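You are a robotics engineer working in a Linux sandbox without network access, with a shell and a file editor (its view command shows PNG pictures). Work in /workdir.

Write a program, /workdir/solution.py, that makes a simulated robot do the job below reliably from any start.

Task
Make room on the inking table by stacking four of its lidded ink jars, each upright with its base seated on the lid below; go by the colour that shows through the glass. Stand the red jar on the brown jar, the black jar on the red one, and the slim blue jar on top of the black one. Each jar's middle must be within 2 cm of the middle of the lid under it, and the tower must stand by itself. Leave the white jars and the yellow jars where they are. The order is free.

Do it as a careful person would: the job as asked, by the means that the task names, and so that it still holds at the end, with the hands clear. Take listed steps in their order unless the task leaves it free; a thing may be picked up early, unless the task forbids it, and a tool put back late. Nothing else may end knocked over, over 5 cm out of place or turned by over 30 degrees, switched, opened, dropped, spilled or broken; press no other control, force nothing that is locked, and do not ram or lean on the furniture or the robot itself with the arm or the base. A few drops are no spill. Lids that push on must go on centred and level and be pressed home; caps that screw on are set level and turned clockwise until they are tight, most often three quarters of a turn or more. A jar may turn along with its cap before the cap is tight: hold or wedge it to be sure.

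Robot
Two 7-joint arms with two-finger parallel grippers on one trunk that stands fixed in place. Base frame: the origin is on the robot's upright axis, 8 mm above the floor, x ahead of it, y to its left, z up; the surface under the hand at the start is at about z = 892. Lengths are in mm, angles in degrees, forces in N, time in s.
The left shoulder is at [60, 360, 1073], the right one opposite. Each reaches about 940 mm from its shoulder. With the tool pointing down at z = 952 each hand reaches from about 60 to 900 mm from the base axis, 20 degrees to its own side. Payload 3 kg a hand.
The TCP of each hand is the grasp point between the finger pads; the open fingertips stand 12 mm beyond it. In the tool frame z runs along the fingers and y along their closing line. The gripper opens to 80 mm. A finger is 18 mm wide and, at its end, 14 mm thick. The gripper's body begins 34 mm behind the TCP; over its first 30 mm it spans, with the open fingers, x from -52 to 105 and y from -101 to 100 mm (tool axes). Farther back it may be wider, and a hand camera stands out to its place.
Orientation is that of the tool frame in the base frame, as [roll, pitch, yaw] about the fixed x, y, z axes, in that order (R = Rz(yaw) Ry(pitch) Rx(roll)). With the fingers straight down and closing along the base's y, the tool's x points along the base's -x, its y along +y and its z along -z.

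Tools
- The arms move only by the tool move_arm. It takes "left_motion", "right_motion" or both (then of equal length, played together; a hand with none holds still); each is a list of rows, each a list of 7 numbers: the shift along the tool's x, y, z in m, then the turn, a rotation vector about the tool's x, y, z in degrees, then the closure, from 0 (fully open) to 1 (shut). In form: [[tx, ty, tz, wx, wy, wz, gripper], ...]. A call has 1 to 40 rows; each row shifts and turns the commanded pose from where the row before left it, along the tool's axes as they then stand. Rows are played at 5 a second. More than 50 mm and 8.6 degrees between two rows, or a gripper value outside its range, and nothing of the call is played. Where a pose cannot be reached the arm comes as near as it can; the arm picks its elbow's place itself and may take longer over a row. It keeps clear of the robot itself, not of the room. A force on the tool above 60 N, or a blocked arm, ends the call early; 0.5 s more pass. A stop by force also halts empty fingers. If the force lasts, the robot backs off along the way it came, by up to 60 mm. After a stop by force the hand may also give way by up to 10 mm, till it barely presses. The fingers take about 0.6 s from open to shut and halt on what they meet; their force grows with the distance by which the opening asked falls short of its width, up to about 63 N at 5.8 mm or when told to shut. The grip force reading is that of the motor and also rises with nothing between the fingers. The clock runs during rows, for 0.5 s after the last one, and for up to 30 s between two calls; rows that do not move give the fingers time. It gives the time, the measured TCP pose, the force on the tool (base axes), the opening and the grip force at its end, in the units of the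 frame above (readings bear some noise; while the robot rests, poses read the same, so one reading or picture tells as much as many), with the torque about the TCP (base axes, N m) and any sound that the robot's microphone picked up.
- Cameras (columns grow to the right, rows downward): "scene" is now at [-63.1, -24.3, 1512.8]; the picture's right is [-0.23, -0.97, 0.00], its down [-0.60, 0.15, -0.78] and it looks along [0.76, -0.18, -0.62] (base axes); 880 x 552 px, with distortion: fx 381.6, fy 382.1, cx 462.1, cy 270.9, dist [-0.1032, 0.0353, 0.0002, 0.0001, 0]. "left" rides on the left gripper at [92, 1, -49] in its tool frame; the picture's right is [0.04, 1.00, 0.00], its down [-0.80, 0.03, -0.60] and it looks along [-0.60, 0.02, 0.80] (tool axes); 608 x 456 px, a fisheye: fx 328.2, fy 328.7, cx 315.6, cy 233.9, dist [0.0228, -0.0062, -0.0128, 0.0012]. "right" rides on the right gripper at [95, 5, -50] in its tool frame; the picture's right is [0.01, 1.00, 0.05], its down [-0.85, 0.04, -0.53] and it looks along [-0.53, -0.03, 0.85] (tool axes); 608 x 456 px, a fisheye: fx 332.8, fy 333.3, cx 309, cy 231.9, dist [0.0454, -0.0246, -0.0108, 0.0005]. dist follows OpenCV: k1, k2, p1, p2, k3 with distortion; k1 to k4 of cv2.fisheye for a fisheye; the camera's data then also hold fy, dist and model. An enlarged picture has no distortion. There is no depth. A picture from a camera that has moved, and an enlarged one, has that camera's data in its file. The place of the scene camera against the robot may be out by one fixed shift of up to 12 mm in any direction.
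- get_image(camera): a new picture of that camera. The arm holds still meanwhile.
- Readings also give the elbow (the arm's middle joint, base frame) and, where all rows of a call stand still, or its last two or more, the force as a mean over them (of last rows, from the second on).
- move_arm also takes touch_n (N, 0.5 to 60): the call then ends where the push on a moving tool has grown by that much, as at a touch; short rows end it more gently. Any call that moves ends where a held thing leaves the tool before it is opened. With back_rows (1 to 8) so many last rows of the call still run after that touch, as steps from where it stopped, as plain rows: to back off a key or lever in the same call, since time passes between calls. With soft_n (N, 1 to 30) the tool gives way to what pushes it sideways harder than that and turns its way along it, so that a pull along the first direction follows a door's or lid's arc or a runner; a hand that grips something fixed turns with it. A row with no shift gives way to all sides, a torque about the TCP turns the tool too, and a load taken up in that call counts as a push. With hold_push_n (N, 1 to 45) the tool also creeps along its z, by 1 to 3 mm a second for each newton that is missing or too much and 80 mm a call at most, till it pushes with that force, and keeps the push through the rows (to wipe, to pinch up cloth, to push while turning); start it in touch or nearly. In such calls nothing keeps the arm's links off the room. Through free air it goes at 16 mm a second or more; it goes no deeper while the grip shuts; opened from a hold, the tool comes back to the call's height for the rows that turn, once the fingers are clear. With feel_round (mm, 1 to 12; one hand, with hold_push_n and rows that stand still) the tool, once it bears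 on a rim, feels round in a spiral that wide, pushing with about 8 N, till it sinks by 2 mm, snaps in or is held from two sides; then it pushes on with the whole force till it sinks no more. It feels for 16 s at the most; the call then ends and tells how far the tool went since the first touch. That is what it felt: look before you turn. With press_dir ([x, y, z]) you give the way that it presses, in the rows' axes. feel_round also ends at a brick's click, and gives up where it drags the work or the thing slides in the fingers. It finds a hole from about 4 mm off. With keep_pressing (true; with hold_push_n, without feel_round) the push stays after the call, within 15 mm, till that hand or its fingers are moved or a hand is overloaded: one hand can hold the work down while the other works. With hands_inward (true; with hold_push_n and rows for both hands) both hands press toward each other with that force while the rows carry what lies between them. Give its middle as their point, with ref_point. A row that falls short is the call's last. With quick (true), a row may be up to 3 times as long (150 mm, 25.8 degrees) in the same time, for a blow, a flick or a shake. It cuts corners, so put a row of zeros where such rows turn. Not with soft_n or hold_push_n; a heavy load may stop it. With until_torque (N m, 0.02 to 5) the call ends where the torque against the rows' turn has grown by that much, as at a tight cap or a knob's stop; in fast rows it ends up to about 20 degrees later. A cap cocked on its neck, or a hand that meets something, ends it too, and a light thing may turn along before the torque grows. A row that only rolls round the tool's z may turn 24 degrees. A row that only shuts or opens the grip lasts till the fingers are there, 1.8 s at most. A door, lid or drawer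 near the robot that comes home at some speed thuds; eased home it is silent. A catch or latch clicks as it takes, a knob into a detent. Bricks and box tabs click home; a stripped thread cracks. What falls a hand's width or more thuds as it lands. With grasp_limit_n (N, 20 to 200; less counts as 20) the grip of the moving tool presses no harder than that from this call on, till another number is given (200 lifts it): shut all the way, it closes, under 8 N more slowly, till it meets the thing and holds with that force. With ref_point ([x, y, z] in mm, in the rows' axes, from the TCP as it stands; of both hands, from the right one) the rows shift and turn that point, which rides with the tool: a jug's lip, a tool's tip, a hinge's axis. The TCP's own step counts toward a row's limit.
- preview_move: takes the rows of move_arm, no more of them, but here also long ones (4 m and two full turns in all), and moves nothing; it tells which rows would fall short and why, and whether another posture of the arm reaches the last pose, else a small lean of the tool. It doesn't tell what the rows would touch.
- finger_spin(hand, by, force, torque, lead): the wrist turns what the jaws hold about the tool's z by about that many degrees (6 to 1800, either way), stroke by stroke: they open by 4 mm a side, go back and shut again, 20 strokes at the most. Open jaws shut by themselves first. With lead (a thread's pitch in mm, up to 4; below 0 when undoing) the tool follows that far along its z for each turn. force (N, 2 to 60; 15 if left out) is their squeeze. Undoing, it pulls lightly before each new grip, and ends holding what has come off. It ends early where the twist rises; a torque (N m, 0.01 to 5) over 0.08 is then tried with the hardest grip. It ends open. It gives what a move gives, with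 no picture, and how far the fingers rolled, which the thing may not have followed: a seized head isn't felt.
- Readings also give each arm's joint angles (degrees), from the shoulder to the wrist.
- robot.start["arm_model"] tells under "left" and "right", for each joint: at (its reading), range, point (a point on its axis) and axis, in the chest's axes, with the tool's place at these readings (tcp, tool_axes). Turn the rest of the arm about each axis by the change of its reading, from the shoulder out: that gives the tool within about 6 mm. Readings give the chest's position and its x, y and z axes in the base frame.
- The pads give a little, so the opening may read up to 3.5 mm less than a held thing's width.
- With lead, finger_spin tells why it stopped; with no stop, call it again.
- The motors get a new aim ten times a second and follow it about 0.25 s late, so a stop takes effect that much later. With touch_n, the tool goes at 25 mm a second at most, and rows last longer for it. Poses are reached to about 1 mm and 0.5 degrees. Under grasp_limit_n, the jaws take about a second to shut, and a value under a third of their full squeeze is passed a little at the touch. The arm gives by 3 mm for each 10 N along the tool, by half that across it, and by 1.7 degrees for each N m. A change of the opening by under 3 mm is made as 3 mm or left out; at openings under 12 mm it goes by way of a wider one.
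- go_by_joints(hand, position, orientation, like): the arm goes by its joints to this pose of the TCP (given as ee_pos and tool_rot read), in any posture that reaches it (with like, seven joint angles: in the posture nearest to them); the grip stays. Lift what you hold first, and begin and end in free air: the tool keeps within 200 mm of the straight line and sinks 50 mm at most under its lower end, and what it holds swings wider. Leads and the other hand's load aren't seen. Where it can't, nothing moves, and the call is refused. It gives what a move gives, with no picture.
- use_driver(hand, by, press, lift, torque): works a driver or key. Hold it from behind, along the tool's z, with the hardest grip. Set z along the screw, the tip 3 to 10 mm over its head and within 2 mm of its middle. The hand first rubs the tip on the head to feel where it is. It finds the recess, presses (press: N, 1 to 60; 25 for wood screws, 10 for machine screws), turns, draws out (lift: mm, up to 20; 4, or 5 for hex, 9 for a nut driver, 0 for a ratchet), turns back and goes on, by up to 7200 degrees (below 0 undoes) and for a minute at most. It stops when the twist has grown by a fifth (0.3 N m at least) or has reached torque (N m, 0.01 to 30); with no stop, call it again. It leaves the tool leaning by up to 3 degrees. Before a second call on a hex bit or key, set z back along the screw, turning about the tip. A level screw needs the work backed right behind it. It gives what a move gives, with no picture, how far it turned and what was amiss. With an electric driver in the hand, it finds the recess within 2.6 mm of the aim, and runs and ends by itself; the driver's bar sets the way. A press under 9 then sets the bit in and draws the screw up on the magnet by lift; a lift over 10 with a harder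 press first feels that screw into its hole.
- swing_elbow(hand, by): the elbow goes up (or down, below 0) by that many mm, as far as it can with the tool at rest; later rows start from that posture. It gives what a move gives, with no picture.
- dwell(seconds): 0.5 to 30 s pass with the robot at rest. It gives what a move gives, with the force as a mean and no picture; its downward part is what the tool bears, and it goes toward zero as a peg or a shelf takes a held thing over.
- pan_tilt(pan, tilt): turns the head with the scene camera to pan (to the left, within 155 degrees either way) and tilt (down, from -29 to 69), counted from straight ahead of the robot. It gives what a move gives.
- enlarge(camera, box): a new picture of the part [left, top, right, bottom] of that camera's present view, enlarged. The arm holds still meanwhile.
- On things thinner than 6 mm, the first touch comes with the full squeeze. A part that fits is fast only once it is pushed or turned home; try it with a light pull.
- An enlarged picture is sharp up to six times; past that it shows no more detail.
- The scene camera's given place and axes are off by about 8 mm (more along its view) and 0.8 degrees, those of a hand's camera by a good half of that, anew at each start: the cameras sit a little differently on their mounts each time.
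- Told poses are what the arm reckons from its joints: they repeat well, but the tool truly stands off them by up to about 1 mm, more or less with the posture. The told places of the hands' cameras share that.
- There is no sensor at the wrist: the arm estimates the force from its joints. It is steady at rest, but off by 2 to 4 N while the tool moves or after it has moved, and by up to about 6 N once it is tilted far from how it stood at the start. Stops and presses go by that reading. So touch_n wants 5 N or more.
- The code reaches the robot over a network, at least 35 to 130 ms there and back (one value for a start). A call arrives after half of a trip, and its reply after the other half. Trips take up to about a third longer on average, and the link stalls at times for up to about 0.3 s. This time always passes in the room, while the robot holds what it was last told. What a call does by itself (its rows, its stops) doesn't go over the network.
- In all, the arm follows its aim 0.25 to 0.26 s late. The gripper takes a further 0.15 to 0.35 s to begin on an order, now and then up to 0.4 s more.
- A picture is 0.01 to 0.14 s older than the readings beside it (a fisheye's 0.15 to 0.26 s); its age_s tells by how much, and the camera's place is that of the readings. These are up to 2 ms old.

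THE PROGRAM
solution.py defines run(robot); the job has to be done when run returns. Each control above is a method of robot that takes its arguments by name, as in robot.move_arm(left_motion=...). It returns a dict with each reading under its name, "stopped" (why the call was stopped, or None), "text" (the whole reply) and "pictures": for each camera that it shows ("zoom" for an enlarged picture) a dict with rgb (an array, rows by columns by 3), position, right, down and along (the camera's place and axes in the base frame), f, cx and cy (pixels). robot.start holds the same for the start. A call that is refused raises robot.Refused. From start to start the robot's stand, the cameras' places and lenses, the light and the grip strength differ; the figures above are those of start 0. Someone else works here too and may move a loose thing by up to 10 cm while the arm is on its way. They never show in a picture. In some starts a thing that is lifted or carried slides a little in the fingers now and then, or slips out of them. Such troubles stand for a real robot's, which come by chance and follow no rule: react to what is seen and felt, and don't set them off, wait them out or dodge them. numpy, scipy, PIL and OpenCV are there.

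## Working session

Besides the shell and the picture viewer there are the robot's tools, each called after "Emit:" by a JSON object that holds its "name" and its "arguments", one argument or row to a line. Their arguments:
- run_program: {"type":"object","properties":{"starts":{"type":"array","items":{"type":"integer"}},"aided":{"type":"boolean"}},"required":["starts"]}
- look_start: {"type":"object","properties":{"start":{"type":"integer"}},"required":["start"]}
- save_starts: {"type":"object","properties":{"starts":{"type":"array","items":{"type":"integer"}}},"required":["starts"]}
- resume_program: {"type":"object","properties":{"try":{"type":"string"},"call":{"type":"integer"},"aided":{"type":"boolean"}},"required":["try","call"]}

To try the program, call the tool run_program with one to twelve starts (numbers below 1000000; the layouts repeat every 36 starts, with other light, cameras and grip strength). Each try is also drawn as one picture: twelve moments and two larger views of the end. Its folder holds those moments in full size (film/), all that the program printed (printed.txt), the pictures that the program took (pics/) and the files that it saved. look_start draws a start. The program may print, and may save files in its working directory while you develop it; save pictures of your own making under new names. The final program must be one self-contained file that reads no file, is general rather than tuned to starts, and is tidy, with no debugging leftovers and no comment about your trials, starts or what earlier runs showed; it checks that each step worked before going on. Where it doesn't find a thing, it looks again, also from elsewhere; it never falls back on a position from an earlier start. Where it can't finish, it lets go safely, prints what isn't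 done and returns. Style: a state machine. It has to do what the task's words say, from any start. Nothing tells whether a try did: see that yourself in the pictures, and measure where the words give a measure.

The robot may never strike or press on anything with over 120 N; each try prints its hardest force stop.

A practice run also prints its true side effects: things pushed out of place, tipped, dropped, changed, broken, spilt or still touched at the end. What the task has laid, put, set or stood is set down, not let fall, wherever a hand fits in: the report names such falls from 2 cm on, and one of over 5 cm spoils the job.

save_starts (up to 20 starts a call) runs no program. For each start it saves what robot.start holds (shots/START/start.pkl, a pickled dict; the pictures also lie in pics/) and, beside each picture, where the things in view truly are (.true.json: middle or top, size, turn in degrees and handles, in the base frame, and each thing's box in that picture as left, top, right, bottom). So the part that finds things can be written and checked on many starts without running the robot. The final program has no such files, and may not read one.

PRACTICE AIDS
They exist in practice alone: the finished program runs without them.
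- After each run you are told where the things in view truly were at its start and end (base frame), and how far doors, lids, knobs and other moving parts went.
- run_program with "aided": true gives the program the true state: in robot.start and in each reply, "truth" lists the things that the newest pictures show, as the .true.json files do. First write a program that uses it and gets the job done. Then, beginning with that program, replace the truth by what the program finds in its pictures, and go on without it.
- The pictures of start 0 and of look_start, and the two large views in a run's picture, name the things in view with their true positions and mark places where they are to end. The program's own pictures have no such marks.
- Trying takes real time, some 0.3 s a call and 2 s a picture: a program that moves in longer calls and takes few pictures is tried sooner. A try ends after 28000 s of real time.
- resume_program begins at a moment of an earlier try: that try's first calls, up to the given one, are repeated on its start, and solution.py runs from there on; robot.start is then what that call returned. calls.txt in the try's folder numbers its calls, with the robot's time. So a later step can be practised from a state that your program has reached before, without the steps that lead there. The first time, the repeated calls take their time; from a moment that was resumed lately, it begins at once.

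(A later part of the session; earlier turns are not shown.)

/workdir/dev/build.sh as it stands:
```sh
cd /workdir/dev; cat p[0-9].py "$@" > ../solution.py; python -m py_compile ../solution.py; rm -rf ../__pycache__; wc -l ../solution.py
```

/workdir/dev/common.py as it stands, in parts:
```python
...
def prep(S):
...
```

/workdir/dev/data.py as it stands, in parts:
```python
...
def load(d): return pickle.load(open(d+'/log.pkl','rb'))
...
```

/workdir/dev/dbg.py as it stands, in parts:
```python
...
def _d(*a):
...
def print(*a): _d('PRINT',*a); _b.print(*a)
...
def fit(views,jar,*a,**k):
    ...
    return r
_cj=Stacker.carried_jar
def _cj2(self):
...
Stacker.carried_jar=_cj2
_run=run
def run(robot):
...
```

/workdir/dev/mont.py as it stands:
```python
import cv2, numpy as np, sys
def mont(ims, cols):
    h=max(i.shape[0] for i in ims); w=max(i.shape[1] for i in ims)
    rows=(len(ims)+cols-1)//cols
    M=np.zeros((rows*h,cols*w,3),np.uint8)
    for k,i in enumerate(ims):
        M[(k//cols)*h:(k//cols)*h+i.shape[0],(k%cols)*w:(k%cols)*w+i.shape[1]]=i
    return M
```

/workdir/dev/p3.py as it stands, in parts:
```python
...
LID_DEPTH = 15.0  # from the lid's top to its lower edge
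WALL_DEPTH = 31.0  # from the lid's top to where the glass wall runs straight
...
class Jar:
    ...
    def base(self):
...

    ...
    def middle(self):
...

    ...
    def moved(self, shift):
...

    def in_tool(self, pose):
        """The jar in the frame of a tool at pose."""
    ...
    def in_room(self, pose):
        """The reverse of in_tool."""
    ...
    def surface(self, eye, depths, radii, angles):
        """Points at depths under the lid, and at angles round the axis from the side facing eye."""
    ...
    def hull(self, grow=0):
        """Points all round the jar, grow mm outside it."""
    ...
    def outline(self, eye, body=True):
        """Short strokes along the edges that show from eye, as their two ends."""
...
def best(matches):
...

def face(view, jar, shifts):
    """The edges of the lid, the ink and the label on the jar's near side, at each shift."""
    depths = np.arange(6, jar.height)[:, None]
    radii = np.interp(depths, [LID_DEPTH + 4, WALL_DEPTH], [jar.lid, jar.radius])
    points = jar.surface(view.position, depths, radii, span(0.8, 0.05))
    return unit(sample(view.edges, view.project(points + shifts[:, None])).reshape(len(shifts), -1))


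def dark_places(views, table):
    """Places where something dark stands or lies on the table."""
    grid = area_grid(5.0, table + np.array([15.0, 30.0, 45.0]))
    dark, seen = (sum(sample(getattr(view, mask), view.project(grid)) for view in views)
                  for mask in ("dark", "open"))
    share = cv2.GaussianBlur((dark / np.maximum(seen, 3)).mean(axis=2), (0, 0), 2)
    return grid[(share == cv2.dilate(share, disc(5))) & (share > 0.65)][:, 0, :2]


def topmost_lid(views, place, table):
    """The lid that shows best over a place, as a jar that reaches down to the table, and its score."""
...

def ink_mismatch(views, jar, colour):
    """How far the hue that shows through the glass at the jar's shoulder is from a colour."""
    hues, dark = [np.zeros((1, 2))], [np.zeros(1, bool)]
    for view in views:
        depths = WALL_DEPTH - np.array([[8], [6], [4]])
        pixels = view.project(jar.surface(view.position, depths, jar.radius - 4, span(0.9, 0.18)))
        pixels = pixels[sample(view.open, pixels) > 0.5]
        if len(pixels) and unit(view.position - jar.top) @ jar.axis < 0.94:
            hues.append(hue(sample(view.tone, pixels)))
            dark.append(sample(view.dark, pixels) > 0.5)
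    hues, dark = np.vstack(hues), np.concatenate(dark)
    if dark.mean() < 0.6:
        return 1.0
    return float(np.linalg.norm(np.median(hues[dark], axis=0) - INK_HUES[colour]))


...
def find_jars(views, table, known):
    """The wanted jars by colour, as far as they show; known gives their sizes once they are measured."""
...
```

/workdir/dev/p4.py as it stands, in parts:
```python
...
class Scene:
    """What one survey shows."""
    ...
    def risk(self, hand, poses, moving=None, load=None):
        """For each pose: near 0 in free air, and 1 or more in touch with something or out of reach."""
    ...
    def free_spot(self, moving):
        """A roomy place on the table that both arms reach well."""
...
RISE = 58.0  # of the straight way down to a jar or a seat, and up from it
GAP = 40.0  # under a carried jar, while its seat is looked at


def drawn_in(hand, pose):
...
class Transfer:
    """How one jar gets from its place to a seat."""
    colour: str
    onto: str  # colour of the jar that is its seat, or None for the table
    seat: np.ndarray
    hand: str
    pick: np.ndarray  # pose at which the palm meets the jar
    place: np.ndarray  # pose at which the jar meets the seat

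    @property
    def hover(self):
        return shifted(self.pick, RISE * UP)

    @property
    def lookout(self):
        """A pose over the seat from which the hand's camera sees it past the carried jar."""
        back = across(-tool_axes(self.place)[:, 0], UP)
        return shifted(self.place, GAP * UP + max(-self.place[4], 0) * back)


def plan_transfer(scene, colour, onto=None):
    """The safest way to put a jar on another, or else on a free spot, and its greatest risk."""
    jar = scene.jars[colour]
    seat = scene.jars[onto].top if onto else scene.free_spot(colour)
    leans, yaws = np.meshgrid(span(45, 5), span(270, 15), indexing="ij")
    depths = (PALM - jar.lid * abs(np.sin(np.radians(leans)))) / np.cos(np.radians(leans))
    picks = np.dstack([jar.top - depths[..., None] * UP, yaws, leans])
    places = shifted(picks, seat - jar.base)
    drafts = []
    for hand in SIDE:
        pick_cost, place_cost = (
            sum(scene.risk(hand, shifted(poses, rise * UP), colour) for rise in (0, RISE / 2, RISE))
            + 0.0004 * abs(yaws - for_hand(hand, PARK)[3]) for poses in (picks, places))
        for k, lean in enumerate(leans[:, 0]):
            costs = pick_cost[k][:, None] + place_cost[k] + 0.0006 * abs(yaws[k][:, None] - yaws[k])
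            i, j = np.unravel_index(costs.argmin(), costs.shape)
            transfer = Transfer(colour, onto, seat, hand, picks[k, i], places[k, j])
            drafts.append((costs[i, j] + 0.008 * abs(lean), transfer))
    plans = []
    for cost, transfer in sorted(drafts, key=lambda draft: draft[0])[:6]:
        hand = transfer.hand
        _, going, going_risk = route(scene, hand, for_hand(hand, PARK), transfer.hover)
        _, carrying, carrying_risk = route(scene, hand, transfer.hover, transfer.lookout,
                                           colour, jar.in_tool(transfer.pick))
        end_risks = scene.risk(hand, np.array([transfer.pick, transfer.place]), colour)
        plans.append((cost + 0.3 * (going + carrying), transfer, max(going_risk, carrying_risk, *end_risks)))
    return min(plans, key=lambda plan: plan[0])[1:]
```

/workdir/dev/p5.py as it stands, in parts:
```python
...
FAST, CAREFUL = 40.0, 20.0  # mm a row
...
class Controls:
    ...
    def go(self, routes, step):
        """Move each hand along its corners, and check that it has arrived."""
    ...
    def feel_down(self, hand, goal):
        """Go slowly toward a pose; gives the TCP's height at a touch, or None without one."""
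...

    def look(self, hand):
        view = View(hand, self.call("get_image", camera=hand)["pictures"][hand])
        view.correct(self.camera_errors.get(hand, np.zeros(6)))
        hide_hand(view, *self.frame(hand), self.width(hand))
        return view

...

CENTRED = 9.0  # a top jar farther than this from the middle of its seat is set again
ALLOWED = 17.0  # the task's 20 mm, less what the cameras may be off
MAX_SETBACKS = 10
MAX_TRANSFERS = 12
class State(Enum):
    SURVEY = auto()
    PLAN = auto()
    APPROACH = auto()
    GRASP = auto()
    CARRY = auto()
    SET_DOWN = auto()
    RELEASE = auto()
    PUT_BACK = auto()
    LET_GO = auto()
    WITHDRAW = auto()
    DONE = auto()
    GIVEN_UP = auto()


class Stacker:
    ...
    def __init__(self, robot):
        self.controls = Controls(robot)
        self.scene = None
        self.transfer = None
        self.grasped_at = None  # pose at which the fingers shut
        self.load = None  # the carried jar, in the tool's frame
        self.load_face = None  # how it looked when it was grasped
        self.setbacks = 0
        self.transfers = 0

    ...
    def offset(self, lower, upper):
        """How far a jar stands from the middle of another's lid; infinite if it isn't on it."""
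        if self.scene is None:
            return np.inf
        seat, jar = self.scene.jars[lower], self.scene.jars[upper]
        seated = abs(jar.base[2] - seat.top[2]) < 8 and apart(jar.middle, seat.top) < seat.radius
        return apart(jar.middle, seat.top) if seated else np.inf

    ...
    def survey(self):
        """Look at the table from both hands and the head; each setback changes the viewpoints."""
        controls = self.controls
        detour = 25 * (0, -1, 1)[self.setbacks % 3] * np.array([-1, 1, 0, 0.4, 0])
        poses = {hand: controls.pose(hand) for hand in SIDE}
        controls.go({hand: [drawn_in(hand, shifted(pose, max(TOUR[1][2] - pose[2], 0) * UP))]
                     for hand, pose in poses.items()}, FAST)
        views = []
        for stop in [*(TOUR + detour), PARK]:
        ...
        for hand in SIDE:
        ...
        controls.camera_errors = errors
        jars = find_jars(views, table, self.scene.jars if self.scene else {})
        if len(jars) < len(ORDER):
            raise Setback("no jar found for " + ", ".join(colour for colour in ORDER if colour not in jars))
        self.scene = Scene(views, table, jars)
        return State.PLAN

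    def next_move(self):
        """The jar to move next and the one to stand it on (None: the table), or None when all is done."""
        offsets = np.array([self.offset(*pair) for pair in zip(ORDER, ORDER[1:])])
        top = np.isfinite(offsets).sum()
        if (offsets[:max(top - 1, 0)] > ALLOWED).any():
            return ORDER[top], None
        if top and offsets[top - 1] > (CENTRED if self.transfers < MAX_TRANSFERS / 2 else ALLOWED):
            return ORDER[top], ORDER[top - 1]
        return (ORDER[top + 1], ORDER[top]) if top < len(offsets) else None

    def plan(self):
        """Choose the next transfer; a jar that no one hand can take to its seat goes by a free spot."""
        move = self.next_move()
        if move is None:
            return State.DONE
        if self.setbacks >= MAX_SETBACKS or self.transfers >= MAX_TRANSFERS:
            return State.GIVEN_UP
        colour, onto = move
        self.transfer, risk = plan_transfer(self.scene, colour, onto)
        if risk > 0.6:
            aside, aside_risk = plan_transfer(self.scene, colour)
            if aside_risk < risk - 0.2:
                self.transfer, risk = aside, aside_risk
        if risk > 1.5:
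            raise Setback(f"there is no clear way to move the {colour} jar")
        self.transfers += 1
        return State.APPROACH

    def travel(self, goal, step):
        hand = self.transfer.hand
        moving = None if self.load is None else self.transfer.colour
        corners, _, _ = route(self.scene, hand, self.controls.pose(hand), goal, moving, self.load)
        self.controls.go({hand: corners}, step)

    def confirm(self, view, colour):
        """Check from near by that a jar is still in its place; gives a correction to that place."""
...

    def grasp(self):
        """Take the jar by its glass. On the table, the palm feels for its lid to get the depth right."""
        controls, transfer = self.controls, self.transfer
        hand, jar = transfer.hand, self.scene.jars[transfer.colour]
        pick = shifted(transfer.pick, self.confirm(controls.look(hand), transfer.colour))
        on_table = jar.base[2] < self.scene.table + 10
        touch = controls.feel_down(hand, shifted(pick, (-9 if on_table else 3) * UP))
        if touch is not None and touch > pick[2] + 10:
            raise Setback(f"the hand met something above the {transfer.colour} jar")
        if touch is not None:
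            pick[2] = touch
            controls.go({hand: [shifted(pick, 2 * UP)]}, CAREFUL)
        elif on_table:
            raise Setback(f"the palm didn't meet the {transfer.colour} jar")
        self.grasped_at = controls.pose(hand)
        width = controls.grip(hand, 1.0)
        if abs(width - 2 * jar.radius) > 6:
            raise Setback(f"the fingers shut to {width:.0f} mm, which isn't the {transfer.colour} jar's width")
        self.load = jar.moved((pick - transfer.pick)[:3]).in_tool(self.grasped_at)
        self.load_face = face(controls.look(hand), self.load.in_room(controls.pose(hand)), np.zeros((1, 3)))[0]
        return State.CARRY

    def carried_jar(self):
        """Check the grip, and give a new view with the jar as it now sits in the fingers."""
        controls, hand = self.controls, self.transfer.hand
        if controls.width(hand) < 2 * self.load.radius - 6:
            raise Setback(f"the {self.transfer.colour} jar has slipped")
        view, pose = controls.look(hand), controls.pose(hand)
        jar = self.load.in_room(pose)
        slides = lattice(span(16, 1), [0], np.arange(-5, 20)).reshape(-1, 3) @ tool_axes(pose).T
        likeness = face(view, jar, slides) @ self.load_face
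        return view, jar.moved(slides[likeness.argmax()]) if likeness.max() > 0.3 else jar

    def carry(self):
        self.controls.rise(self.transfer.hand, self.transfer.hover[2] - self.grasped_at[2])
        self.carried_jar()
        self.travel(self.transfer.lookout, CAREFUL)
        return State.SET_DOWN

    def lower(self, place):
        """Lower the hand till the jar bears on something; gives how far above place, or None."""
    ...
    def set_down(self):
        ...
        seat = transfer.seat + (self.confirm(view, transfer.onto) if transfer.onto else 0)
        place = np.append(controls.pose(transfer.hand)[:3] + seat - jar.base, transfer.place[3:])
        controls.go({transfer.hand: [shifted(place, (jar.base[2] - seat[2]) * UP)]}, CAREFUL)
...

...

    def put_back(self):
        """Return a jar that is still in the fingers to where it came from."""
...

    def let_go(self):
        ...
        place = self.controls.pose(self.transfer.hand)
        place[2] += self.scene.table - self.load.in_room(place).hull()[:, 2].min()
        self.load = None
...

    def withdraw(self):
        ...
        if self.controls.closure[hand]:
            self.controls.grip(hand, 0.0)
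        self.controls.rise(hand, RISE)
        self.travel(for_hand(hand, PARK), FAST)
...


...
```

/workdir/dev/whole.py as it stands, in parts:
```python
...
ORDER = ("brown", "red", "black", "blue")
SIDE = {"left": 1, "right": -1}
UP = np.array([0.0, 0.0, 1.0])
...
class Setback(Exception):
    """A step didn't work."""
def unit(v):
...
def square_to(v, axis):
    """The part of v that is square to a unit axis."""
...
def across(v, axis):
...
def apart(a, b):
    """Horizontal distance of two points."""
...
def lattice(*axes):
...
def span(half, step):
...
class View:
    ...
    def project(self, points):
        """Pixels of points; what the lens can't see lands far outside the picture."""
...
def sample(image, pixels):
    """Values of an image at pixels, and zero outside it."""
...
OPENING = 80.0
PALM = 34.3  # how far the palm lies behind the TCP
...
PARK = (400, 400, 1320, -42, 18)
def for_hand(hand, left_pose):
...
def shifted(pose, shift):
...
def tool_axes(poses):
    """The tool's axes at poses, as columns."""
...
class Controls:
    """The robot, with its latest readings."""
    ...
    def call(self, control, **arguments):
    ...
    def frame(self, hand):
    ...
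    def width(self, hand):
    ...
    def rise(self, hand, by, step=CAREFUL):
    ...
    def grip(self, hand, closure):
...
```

View /workdir/dev/m0.png

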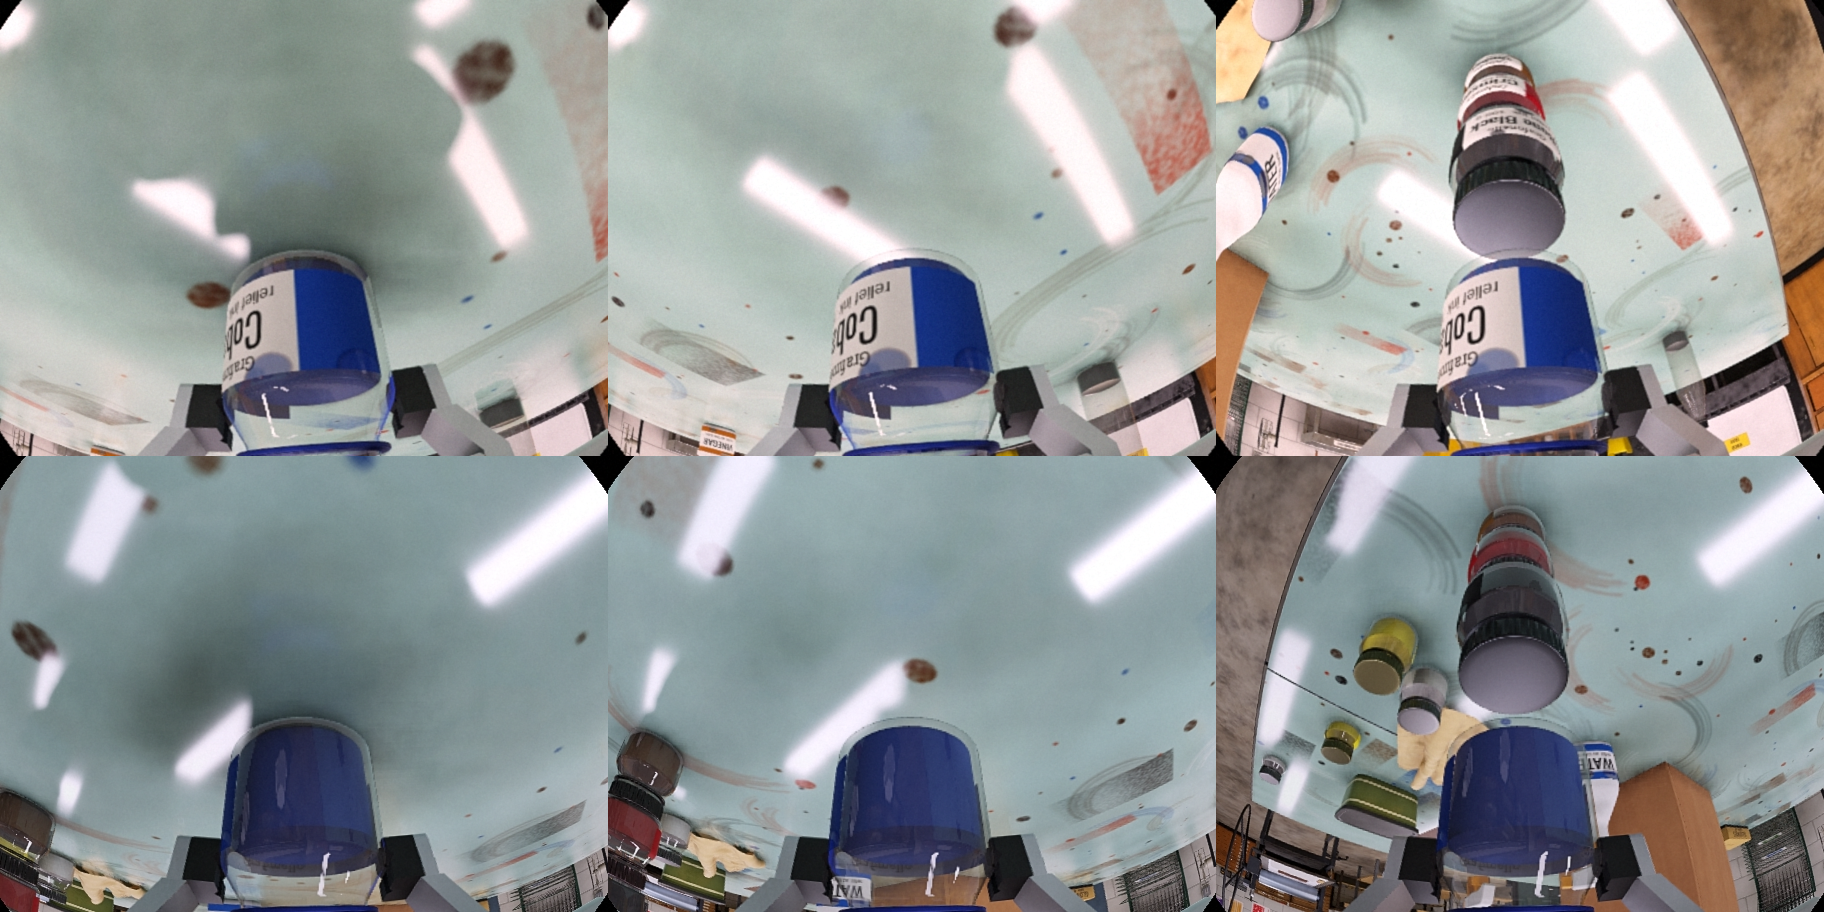

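```bash
cd /workdir/dev; cat > x1.py <<'EOF'


def run(robot):
    c=Controls(robot); h=[k for k in SIDE if c.readings.get(k+'_width',80)<70][0]; c.closure[h]=1.
    np.set_printoptions(precision=1,suppress=True)
    def say(tag):
        r=c.call('get_image',camera=h); tcp,A=c.frame(h)
        J=[t for t in r['truth'] if t['name']=='ink jar']; t=min(J,key=lambda t:np.linalg.norm(np.array(t['centre'])-tcp))
        print(tag,'w',c.width(h),c.readings[h+'_finger_force'],'jar',t['centre'],t.get('tilt'),t['foot_top_z'],'in tool',(np.array(t['centre'])-tcp)@A,'F',c.readings[h+'_wrist_force'])
    say('set'); w=c.width(h)
    for k in (4,8,14,29):
        c.grip(h,max(0,1-(w+k)/80)); say('open')
    for k in (3,3,6,10,30):
        c.rise(h,k,2); say('rise')
EOF
sh build.sh x1.py; grep -n "" ../runs/008_start6/calls.txt | sed -n 92,94p
```

```text
1018 ../solution.py
92:92 197.1 s move_arm
93:93 202.5 s move_arm
94:94 204.5 s move_arm
```

Emit:
{"name": "resume_program", "arguments": {
  "try": "008_start9",
  "call": 93,
  "aided": true
}}

```text
start 9: the program ran to its end; ended at 193 s after 19 calls; force stops 0; side effects: none; picture: runs/009_start9/film.png
truly, at the start (base frame, mm): ink jar middle [677.0, -96.0, 932.0], turned -12.0 degrees; ink jar middle [674.0, -257.0, 932.0], turned -31.0 degrees; ink jar middle [828.0, -158.0, 934.0], turned -19.0 degrees; ink jar middle [787.0, -4.0, 939.0], turned 12.0 degrees; lid middle [634.0, -402.0, 968.0], turned 9.0 degrees; lid middle [674.0, -257.0, 958.0], turned -31.0 degrees; ink jar middle [634.0, -402.0, 937.0], turned 9.0 degrees; lid middle [701.0, -447.0, 963.0], turned -26.0 degrees; ink jar middle [701.0, -447.0, 934.0], turned -26.0 degrees; lid middle [677.0, -96.0, 958.0], turned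 -12.0 degrees; lid middle [845.0, 407.0, 1130.0], turned 13.0 degrees; lid middle [787.0, -4.0, 973.0], turned 12.0 degrees; water spray bottle trigger middle [851.0, -433.0, 1083.0], turned to -0.0 degrees (shut 0.0, open 20.0); lid middle [631.0, -632.0, 948.0], turned 21.0 degrees; ink jar middle [631.0, -632.0, 927.0], turned 21.0 degrees; lid middle [828.0, -158.0, 963.0], turned -19.0 degrees
truly, at the end (base frame, mm): ink jar middle [674.0, -257.0, 993.0], turned -27.0 degrees; ink jar middle [675.0, -257.0, 932.0], turned -31.0 degrees; ink jar middle [671.0, -258.0, 1057.0], turned -59.0 degrees; ink jar middle [670.0, -259.0, 1129.0], turned 6.0 degrees; lid middle [670.0, -259.0, 1162.0], turned 6.0 degrees; lid middle [671.0, -258.0, 1086.0], turned -59.0 degrees; lid middle [674.0, -257.0, 1019.0], turned -27.0 degrees; lid middle [675.0, -257.0, 958.0], turned -31.0 degrees; lid middle [634.0, -402.0, 968.0], turned 9.0 degrees; water spray bottle trigger middle [851.0, -433.0, 1083.0], turned to -0.0 degrees (shut 0.0, open 20.0); lid middle [701.0, -447.0, 963.0], turned -26.0 degrees; ink jar middle [634.0, -402.0, 937.0], turned 9.0 degrees; ink jar middle [701.0, -447.0, 934.0], turned -26.0 degrees; water spray bottle middle [881.0, -426.0, 1015.0], turned 12.0 degrees; beige rag middle [783.0, -572.0, 911.0], its own corners [[748.0, -675.0, 904.0], [844.0, -674.0, 905.0], [824.0, -519.0, 909.0], [684.0, -489.0, 905.0]], 73% lying open; lid middle [631.0, -632.0, 948.0], turned 21.0 degrees
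truly, parts that move: water spray bottle trigger turns from 0 (shut) to 20 (open) degrees: -0 at the start, -0 to -0 on the way, -0 at the end
set w 50.7 41.8 jar [669.0, -258.0, 1129.0] 1 [1092.0, 1166.0] in tool [ 4.5 -0.  11.5] F [1.3, 0.6, 1.9]
open w 54.7 0.1 jar [670.0, -259.0, 1129.0] 0 [1092.0, 1165.0] in tool [ 4.4 -1.5 11.4] F [1.2, 0.6, 1.4]
open w 58.7 0.1 jar [670.0, -259.0, 1129.0] 0 [1092.0, 1165.0] in tool [ 4.4 -1.5 11.5] F [1.2, 0.6, 1.6]
open w 64.6 0.0 jar [670.0, -259.0, 1129.0] 0 [1092.0, 1165.0] in tool [ 4.4 -1.5 11.5] F [1.1, 0.5, 1.5]
open w 79.7 0.0 jar [670.0, -259.0, 1129.0] 0 [1092.0, 1165.0] in tool [ 4.4 -1.5 11.5] F [1.2, 0.6, 1.5]
rise w 79.7 0.0 jar [670.0, -259.0, 1129.0] 0 [1092.0, 1165.0] in tool [ 4.8 -1.7 14.1] F [0.9, -0.8, 0.0]
rise w 79.7 0.0 jar [670.0, -259.0, 1129.0] 0 [1092.0, 1165.0] in tool [ 5.9 -1.6 17.1] F [0.2, 0.2, -0.7]
rise w 79.7 0.1 jar [670.0, -259.0, 1129.0] 0 [1092.0, 1165.0] in tool [ 7.5 -1.4 22.5] F [0.4, -0.6, 0.1]
rise w 79.7 0.1 jar [670.0, -259.0, 1129.0] 0 [1092.0, 1165.0] in tool [ 9.9 -1.8 32.3] F [1.0, -1.0, -1.6]
rise w 79.7 0.1 jar [670.0, -259.0, 1129.0] 0 [1092.0, 1165.0] in tool [17.5 -1.6 60.7] F [1.4, -1.1, -0.2]
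```

```bash
cd /workdir/dev; sed -i 's/for k in (4,8,14,29)/for k in (40,)/; s/for k in (3,3,6,10,30)/for k in (3,6,10,30)/' x1.py; sh build.sh x1.py
```

```text
1018 ../solution.py
```

Emit:
{"name": "resume_program", "arguments": {
  "try": "008_start9",
  "call": 93,
  "aided": true
}}

```text
start 9: the program ran to its end; ended at 187 s after 11 calls; force stops 0; side effects: the hand isn't clear of caddy jar; picture: runs/010_start9/film.png
truly, at the start (base frame, mm): ink jar middle [677.0, -96.0, 932.0], turned -12.0 degrees; ink jar middle [674.0, -257.0, 932.0], turned -31.0 degrees; ink jar middle [828.0, -158.0, 934.0], turned -19.0 degrees; ink jar middle [787.0, -4.0, 939.0], turned 12.0 degrees; lid middle [634.0, -402.0, 968.0], turned 9.0 degrees; lid middle [674.0, -257.0, 958.0], turned -31.0 degrees; ink jar middle [634.0, -402.0, 937.0], turned 9.0 degrees; lid middle [701.0, -447.0, 963.0], turned -26.0 degrees; ink jar middle [701.0, -447.0, 934.0], turned -26.0 degrees; lid middle [677.0, -96.0, 958.0], turned -12.0 degrees; lid middle [845.0, 407.0, 1130.0], turned 13.0 degrees; lid middle [787.0, -4.0, 973.0], turned 12.0 degrees; water spray bottle trigger middle [851.0, -433.0, 1083.0], turned to -0.0 degrees (shut 0.0, open 20.0); lid middle [631.0, -632.0, 948.0], turned 21.0 degrees; ink jar middle [631.0, -632.0, 927.0], turned 21.0 degrees; lid middle [828.0, -158.0, 963.0], turned -19.0 degrees
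truly, at the end (base frame, mm): ink jar middle [674.0, -257.0, 993.0], turned -27.0 degrees; ink jar middle [675.0, -257.0, 932.0], turned -31.0 degrees; ink jar middle [671.0, -258.0, 1057.0], turned -59.0 degrees; ink jar middle [659.0, -248.0, 1129.0], turned 7.0 degrees; lid middle [659.0, -248.0, 1162.0], turned 7.0 degrees; lid middle [671.0, -258.0, 1086.0], turned -59.0 degrees; lid middle [674.0, -257.0, 1019.0], turned -27.0 degrees; lid middle [675.0, -257.0, 958.0], turned -31.0 degrees; lid middle [634.0, -402.0, 968.0], turned 9.0 degrees; water spray bottle trigger middle [851.0, -433.0, 1083.0], turned to -0.0 degrees (shut 0.0, open 20.0); lid middle [701.0, -447.0, 963.0], turned -26.0 degrees; ink jar middle [634.0, -402.0, 937.0], turned 9.0 degrees; ink jar middle [701.0, -447.0, 934.0], turned -26.0 degrees; water spray bottle middle [881.0, -426.0, 1015.0], turned 12.0 degrees; beige rag middle [783.0, -572.0, 911.0], its own corners [[748.0, -675.0, 904.0], [844.0, -674.0, 905.0], [824.0, -519.0, 909.0], [684.0, -489.0, 905.0]], 73% lying open; lid middle [631.0, -632.0, 948.0], turned 21.0 degrees
truly, parts that move: water spray bottle trigger turns from 0 (shut) to 20 (open) degrees: -0 at the start, -0 to -0 on the way, -0 at the end
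set w 50.7 41.8 jar [669.0, -258.0, 1129.0] 1 [1092.0, 1166.0] in tool [ 4.5 -0.  11.5] F [1.3, 0.6, 1.9]
open w 79.7 0.1 jar [659.0, -248.0, 1129.0] 0 [1092.0, 1165.0] in tool [ 4.5 14.1 11.6] F [1.0, 0.6, 1.5]
rise w 79.7 0.0 jar [659.0, -248.0, 1129.0] 0 [1092.0, 1165.0] in tool [ 4.9 14.  13.9] F [0.4, 0.1, 0.1]
rise w 79.7 0.1 jar [659.0, -248.0, 1129.0] 0 [1092.0, 1166.0] in tool [ 7.  14.6 19.8] F [0.8, 0.4, -1.1]
rise w 79.7 0.1 jar [659.0, -248.0, 1129.0] 0 [1092.0, 1166.0] in tool [ 9.6 14.5 29.4] F [0.7, -1.7, -1.3]
rise w 79.7 0.0 jar [659.0, -248.0, 1129.0] 0 [1092.0, 1166.0] in tool [16.9 14.  58.3] F [0.1, -1.3, -0.1]
```

```bash
cd /workdir/dev; cat > ed.py <<'EOF'
def sub(f,*pairs):
    s=open(f).read()
    for a,b in zip(pairs[::2],pairs[1::2]):
        if isinstance(a,tuple):
            i=s.index(a[0]); j=s.index(a[1],i) if a[1] else len(s); s=s[:i]+b+s[j:]
        else:
            assert s.count(a)==1,(f,s.count(a),a); s=s.replace(a,b)
    open(f,'w').write(s)
EOF
python - <<'EOF'
from ed import sub
sub('p3.py',
'''    @property
    def upright(self):
        return self.axis[2] > 0.9
''','''    @property
    def foot(self):
        """The point under the base that is level with the jar's lowest one."""
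        return np.append(self.base[:2], self.hull()[:, 2].min())

    @property
    def upright(self):
        return self.axis[2] > 0.5

    @property
    def lying(self):
        return abs(self.axis[2]) <= 0.5
''',
'''def ink_mismatch(''','''def fallen_jar(views, place, table, like):
    """The best match near a place for a jar of like's size on its side or on its lid, and its score."""
    def posed(middle, axis):
        jar = replace(like, top=np.append(middle[:2], 0) + like.height / 2 * axis, axis=axis)
        return jar.moved((table - jar.foot[2]) * UP)

    def swung(axis, angles):
        return Rotation.from_rotvec(np.outer(angles, UP), degrees=True).apply(axis)

    axes = [-UP, *swung([1, 0, 0], range(0, 360, 15))]
    jar, _ = best(fit(views, posed(place, axis), (27, 27, 0), 3) for axis in axes)
    return best(fit(views, posed(jar.middle, axis), (4, 4, 1), 1) for axis in swung(jar.axis, span(12, 3)))


def ink_mismatch(''')
sub('p4.py',
'''GAP = 40.0  # under a carried jar, while its seat is looked at
''','''GAP = 40.0  # under a carried jar, while its seat is looked at
TIPPING = -72.0  # change of lean after which a fallen jar settles on its next face
''',
('        back = across(-tool','def plan_transfer'),'''        back = max(-self.place[4], 0) if self.onto else 0
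        return shifted(self.place, GAP * UP - back * across(tool_axes(self.place)[:, 0], UP))


def grasps(jar):
    """Poses, by lean and yaw, with the pads on the glass and the palm just meeting the jar."""
    if jar.lying:
        heading = np.degrees(np.arctan2(-jar.axis[1], -jar.axis[0]))
        leans, yaws = np.meshgrid([15.0, 20.0, 25.0], heading + span(360, 360), indexing="ij")
        wall = jar.top - (WALL_DEPTH + 12) * jar.axis
        return np.dstack([np.broadcast_to(wall, (*leans.shape, 3)), yaws, leans])
    leans, yaws = np.meshgrid(span(45, 5), span(270, 15), indexing="ij")
    end, rim = (jar.top, jar.lid) if jar.upright else (jar.base, jar.radius)
    depths = (PALM - rim * abs(np.sin(np.radians(leans)))) / np.cos(np.radians(leans))
    return np.dstack([end - depths[..., None] * UP, yaws, leans])


def placings(load, seat, lean):
    """Poses, by yaw, at which a carried jar meets a seat."""
    poses = [np.array([0, 0, 0, yaw, lean]) for yaw in span(270, 15)]
    return [shifted(pose, seat - load.in_room(pose).foot) for pose in poses]


''',
('def plan_transfer','    plans = []'),'''def plan_transfer(scene, colour, onto=None, tipping=0.0):
    """The safest way to put a jar on another, or else on a free spot, and its greatest risk."""
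    jar = scene.jars[colour]
    seat = scene.jars[onto].top if onto else scene.free_spot(colour)
    picks = grasps(jar)
    places = np.array([placings(jar.in_tool(pick), seat, pick[4] + tipping) for pick in picks[:, 0]])
    drafts = []
    for hand in SIDE:
        pick_costs, place_costs = (
            sum(scene.risk(hand, shifted(poses, rise * UP), colour) for rise in (0, RISE / 2, RISE))
            + 0.0004 * abs(poses[..., 3] - for_hand(hand, PARK)[3]) for poses in (picks, places))
        for k, lean in enumerate(picks[:, 0, 4]):
            turns = abs(picks[k, :, None, 3] - places[k, :, 3])
            costs = pick_costs[k, :, None] + place_costs[k] + 0.0006 * turns + 0.008 * abs(lean)
            i, j = np.unravel_index(costs.argmin(), costs.shape)
            drafts.append((costs[i, j], Transfer(colour, onto, seat, hand, picks[k, i], places[k, j])))
''')
sub('p5.py',
'''    def look(self, hand):''','''    def ease_open(self, hand):
        """Open by steps, so that a finger doesn't draw the glass along."""
        held = self.width(hand)
        for more in (4, 8, 14, OPENING):
            self.grip(hand, max(1 - (held + more) / OPENING, 0.0))

    def look(self, hand):''',
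'CENTRED = 9.0  # a top jar farther than this from the middle of its seat is set again','CENTRED = 11.0  # a top jar farther than this from the middle of its seat is shifted',
'MAX_SETBACKS = 10','MAX_SETBACKS = 9',
'''    CARRY = auto()
''','''    CENTRE = auto()
    CARRY = auto()
''',
'''        self.scene = None
        self.transfer''','''        self.scene = None
        self.seen = {}  # the jars of the latest survey, till one is handled
        self.transfer''',
'''        if self.scene is None:
            return np.inf
        seat, jar = self.scene.jars[lower], self.scene.jars[upper]
        seated = abs(jar.base[2] - seat.top[2]) < 8 and apart(jar.middle, seat.top) < seat.radius
''','''        if lower not in self.seen or upper not in self.seen:
            return np.inf
        seat, jar = self.seen[lower], self.seen[upper]
        seated = seat.upright and abs(jar.foot[2] - seat.top[2]) < 8
''',
'''        jars = find_jars(views, table, self.scene.jars if self.scene else {})
        if len(jars) < len(ORDER):
            raise Setback("no jar found for " + ", ".join(colour for colour in ORDER if colour not in jars))
        self.scene = Scene(views, table, jars)
''','''        self.seen = find_jars(views, table, self.scene.jars if self.scene else {})
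        missing = [colour for colour in ORDER if colour not in self.seen]
        if missing:
            raise Setback("no jar found for " + ", ".join(missing))
        self.scene = Scene(views, table, dict(self.seen))
''',
('    def next_move','    def travel'),'''    def next_move(self):
        """The jar to move next and the one to stand it on (None: the table), or None when all is done."""
        for colour in ORDER:
            if not self.seen[colour].upright:
                return colour, None
        offsets = np.array([self.offset(*pair) for pair in zip(ORDER, ORDER[1:])])
        top = np.isfinite(offsets).sum()
        if (offsets[:max(top - 1, 0)] > ALLOWED).any():
            return ORDER[top], None
        if top and offsets[top - 1] > (CENTRED if self.transfers < MAX_TRANSFERS / 2 else ALLOWED):
            return ORDER[top], ORDER[top - 1]
        return (ORDER[top + 1], ORDER[top]) if top < len(offsets) else None

    def plan(self):
        """Choose the next transfer; where no one hand can make it, the jar goes to a free spot first."""
        move = self.next_move()
        if move is None:
            return State.DONE
        if self.setbacks >= MAX_SETBACKS or self.transfers >= MAX_TRANSFERS:
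            return State.GIVEN_UP
        colour, onto = move
        tipping = 0.0 if self.seen[colour].upright else TIPPING
        self.transfer, risk = plan_transfer(self.scene, colour, onto, tipping)
        if risk > 0.7:
            aside, aside_risk = plan_transfer(self.scene, colour)
            if aside_risk < risk - 0.3 and apart(aside.pick, aside.place) > 50:
                self.transfer, risk = aside, aside_risk
        if risk > 1.5:
            raise Setback(f"there is no clear way to move the {colour} jar")
        self.transfers += 1
        self.seen = {}
        return State.APPROACH

''',
('    def grasp(self)','    def carry(self)'),'''    def grasp(self):
        """Take the jar by its glass. If it stands on the table, the palm feels for it to get the depth right."""
        controls, transfer = self.controls, self.transfer
        hand, jar = transfer.hand, self.scene.jars[transfer.colour]
        pick = shifted(transfer.pick, self.confirm(controls.look(hand), transfer.colour))
        stacked = jar.foot[2] > self.scene.table + 20
        steady = not (stacked or jar.lying)
        touch = controls.feel_down(hand, shifted(pick, (-9 if steady else 3) * UP))
        if touch is not None and touch > pick[2] + 10:
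            raise Setback(f"the hand met something above the {transfer.colour} jar")
        if touch is not None:
            pick[2] = touch
            controls.go({hand: [shifted(pick, 2 * UP)]}, CAREFUL)
        elif steady:
            raise Setback(f"the palm didn't meet the {transfer.colour} jar")
        width = controls.grip(hand, 1.0)
        if abs(width - 2 * jar.radius) > 6:
            raise Setback(f"the fingers shut to {width:.0f} mm, which isn't the {transfer.colour} jar's width")
        self.grasped_at = controls.pose(hand)
        jar = jar.moved((pick - transfer.pick)[:3])
        self.load, self.load_face = jar.in_tool(self.grasped_at), face(controls.look(hand), jar)
        return State.CENTRE if stacked and transfer.onto else State.CARRY

    def centre(self):
        """Shift a jar that is on its seat already, barely clear of the lid."""
        place = shifted(self.grasped_at, square_to(self.transfer.seat - self.load.in_room(self.grasped_at).base, UP))
        self.controls.go({self.transfer.hand: [shifted(pose, 4 * UP) for pose in (self.grasped_at, place)]}, 4)
        self.grasped_at = place
        if self.lower(place) is None:
            raise Setback(f"the {self.transfer.colour} jar didn't meet its seat")
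        return State.RELEASE

    def carried_jar(self):
        """Check the grip, and give a new view with the jar as it now sits in the fingers."""
        controls, hand = self.controls, self.transfer.hand
        if controls.width(hand) < 2 * self.load.radius - 6:
            raise Setback(f"the {self.transfer.colour} jar has slipped")
        view, pose = controls.look(hand), controls.pose(hand)
        jar = self.load.in_room(pose)
        slides = lattice(span(16, 1), [0], np.arange(-5, 20)).reshape(-1, 3) @ tool_axes(pose).T
        return view, jar.moved(shift_of(self.load_face, view, jar, slides))

''',
('        place = np.append(controls.pose(transfer.hand)[:3] + seat','    def put_back'),'''        place = np.append(controls.pose(transfer.hand)[:3] + seat - jar.foot, transfer.place[3:])
        controls.go({transfer.hand: [shifted(place, (jar.foot[2] - seat[2]) * UP)]}, CAREFUL)
        above = self.lower(place)
        if controls.width(transfer.hand) < self.load.lid:
            raise Setback(f"the {transfer.colour} jar has left the fingers")
        if above is None or (above > 8 and self.carried_jar()[1].foot[2] > seat[2] + 8):
            raise Setback(f"the {transfer.colour} jar didn't meet its seat at the right height")
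        return State.RELEASE

    def release(self):
        """Open the fingers; if one of them takes the jar along, shut them to bring it back."""
        controls, hand = self.controls, self.transfer.hand
        jar = self.load.in_room(controls.pose(hand))
        before = face(controls.look(hand), jar)
        drags = lattice(span(4, 1), span(16, 1), [0]).reshape(-1, 3) @ controls.frame(hand)[1].T
        controls.ease_open(hand)
        for _ in range(3):
            drag = shift_of(before, controls.look(hand), jar, drags)
            if jar.axis[2] < 0.99 or np.linalg.norm(drag) < 7:
                break
            controls.grip(hand, 1.0)
            controls.ease_open(hand)
        if controls.width(hand) < OPENING - 5:
            raise Setback("the fingers didn't open")
        self.scene.jars[self.transfer.colour], self.load = jar, None
        return State.WITHDRAW

''',
'self.load.in_room(place).hull()[:, 2].min()','self.load.in_room(place).foot[2]',
'''            self.controls.grip(hand, 0.0)
''','''            self.controls.ease_open(hand)
''')
sub('p3.py',('def face(','def dark_places'),'''def face(view, jar, shifts=((0, 0, 0),)):
    """The edges of the lid, the ink and the label on the jar's near side, at each shift."""
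    depths = np.arange(6, jar.height)[:, None]
    radii = np.interp(depths, [LID_DEPTH + 4, WALL_DEPTH], [jar.lid, jar.radius])
    points = jar.surface(view.position, depths, radii, span(0.8, 0.05)) + np.array(shifts)[:, None]
    return unit(sample(view.edges, view.project(points)).reshape(len(shifts), -1))


def shift_of(earlier_face, view, jar, shifts):
    """The shift of the jar at which it shows its earlier face; none if that isn't plain."""
    likeness = face(view, jar, shifts) @ earlier_face[0] - 0.004 * np.linalg.norm(shifts, axis=1)
    return shifts[likeness.argmax()] * (likeness.max() > 0.25)


''')
sub('dbg.py',('_cj=Stacker','_run=run'),'''_so=shift_of
def shift_of(f,v,j,sh):
    r=_so(f,v,j,sh); _d('   slide',r,'like %.2f %.2f'%tuple(face(v,j,[r,(0,0,0)])@f[0])); return r
''')
EOF
cat > t12.py <<'EOF'
from common import *
np.set_printoptions(precision=2)
def surveys(L):
    S=[e for e in L if e['tag']=='survey']; return [S[i:i+9] for i in range(0,len(S),9)]
known={n:Jar(np.zeros(3),UP,21.5 if n=='blue' else 25.2,data.H[n]-.5) for n in data.NAMES}
def study(S,ims,every=False):
    V,z,E,fr=prep(S)
    for p in dark_places(V,z):
        j,s=topmost_lid(V,p,z)
        if j.height>95 and s>.45: continue
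        t0=time.time(); F={n:fallen_jar(V,p,z,known[n]) for n in('red','black','blue')}
        n=max(F,key=lambda n:F[n][1]); f=F[n][0]; full=fit(V,j,(0,0,0),1)[1]
        print(p,'stand %.2f %.2f h%.0f r%.1f'%(s,full,j.height,j.lid),np.array([ink_mismatch(V,j,c) for c in ORDER]),'| fallen',np.array([F[n][1] for n in F]),f.middle.round(),f.axis,np.array([ink_mismatch(V,f,c) for c in ORDER]))
        if F[n][1]>max(full,.3):
            for v,e in zip(V,S):
                im=cv2.resize(np.uint8(e['pic']['rgb'])[...,::-1],None,fx=2,fy=2)
                for q in v.project(f.outline(v.position)[0]): cv2.circle(im,(int(2*q[0]+1),int(2*q[1]+1)),1,(0,255,0),-1)
                c=v.project(f.middle[None])[0]*2; ims.append(cv2.getRectSubPix(im,(160,160),(float(c[0]),float(c[1]))))
if __name__=='__main__':
    ims=[]
    study(surveys(data.load('/workdir/runs/008_start9'))[6],ims); print()
    study(data.survey(data.load('/workdir/runs/006_start14'),'b'),ims)
    cv2.imwrite('m0.png',mont(ims,9))
EOF
time python t12.py
```

```text
[415. 610.] stand 0.12 0.13 h45 r25.5 [0.32 0.42 0.45 0.86] | fallen [0.16 0.16 0.18] [409. 608. 941.] [ 0.  0. -1.] [0.34 0.44 0.47 0.88]
[455. -95.] stand 0.09 0.06 h191 r23.5 [1. 1. 1. 1.] | fallen [0.13 0.13 0.12] [ 427. -119.  935.] [0.98 0.21 0.  ] [0.19 0.33 0.32 0.72]
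[460. -30.] stand 0.07 0.05 h255 r25.0 [1. 1. 1. 1.] | fallen [0.11 0.08 0.1 ] [432. -43. 933.] [0.97 0.26 0.  ] [0.22 0.36 0.34 0.76]
[490.  75.] stand 0.07 0.02 h293 r19.5 [1. 1. 1. 1.] | fallen [0.08 0.08 0.08] [482.  69. 928.] [ 0.99 -0.1   0.  ] [0.17 0.42 0.26 0.67]
[545. 620.] stand 0.12 0.05 h212 r23.5 [1. 1. 1. 1.] | fallen [0.24 0.24 0.26] [515. 643. 929.] [ 0.98 -0.21  0.  ] [1. 1. 1. 1.]
[ 680. -385.] stand 0.23 0.16 h59 r21.0 [0.11 0.34 0.04 0.43] | fallen [0.26 0.26 0.2 ] [ 698. -392.  935.] [-0.97 -0.26  0.  ] [0.11 0.31 0.06 0.43]
[825. 395.] stand 0.32 0.25 h236 r19.5 [1. 1. 1. 1.] | fallen [0.4  0.4  0.29] [843. 407. 935.] [ 0.  0. -1.] [0.18 0.45 0.09 0.45]
[1050. -550.] stand 0.31 0.26 h203 r19.5 [1. 1. 1. 1.] | fallen [0.32 0.33 0.31] [1067. -556.  936.] [ 0.  0. -1.] [0.15 0.43 0.08 0.47]
[1135. -480.] stand 0.09 0.02 h43 r23.0 [1. 1. 1. 1.] | fallen [0.23 0.23 0.24] [1149. -494.  942.] [ 0.  0. -1.] [0.42 0.51 0.54 0.95]

[445. 675.] stand 0.16 0.11 h295 r25.5 [0.12 0.39 0.06 0.47] | fallen [0.19 0.2  0.2 ] [416. 663. 915.] [ 0.99 -0.16  0.  ] [1. 1. 1. 1.]
[560. 230.] stand 0.42 0.41 h122 r21.5 [1.16 1.37 1.03 0.8 ] | fallen [0.45 0.44 0.34] [550. 222. 920.] [ 0.  0. -1.] [1.06 1.27 0.93 0.72]
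[720.  75.] stand 0.67 0.65 h75 r21.5 [0.59 0.68 0.47 0.06] | fallen [0.36 0.38 0.54] [722.  68. 930.] [ 0.  0. -1.] [0.67 0.79 0.54 0.17]
[730. 475.] stand 0.23 0.32 h41 r24.5 [0.23 0.5  0.13 0.45] | fallen [0.51 0.51 0.38] [746. 498. 922.] [ 0.  0. -1.] [0.2  0.47 0.1  0.44]
[ 740. -645.] stand 0.26 0.14 h85 r25.5 [0.49 0.72 0.55 0.94] | fallen [0.35 0.37 0.34] [ 743. -671.  924.] [ 0.  0. -1.] [0.49 0.74 0.53 0.9 ]
[1020. -430.] stand 0.41 0.24 h201 r19.5 [1. 1. 1. 1.] | fallen [0.25 0.25 0.22] [1031. -449.  923.] [ 0.  0. -1.] [0.17 0.46 0.11 0.49]
[1075. -325.] stand 0.11 0.05 h41 r27.5 [1. 1. 1. 1.] | fallen [0.2  0.2  0.19] [1106. -304.  922.] [ 0.  0. -1.] [0.59 0.74 0.69 1.1 ]
real	0m39.768s
user	0m39.717s
sys	0m0.465s
```

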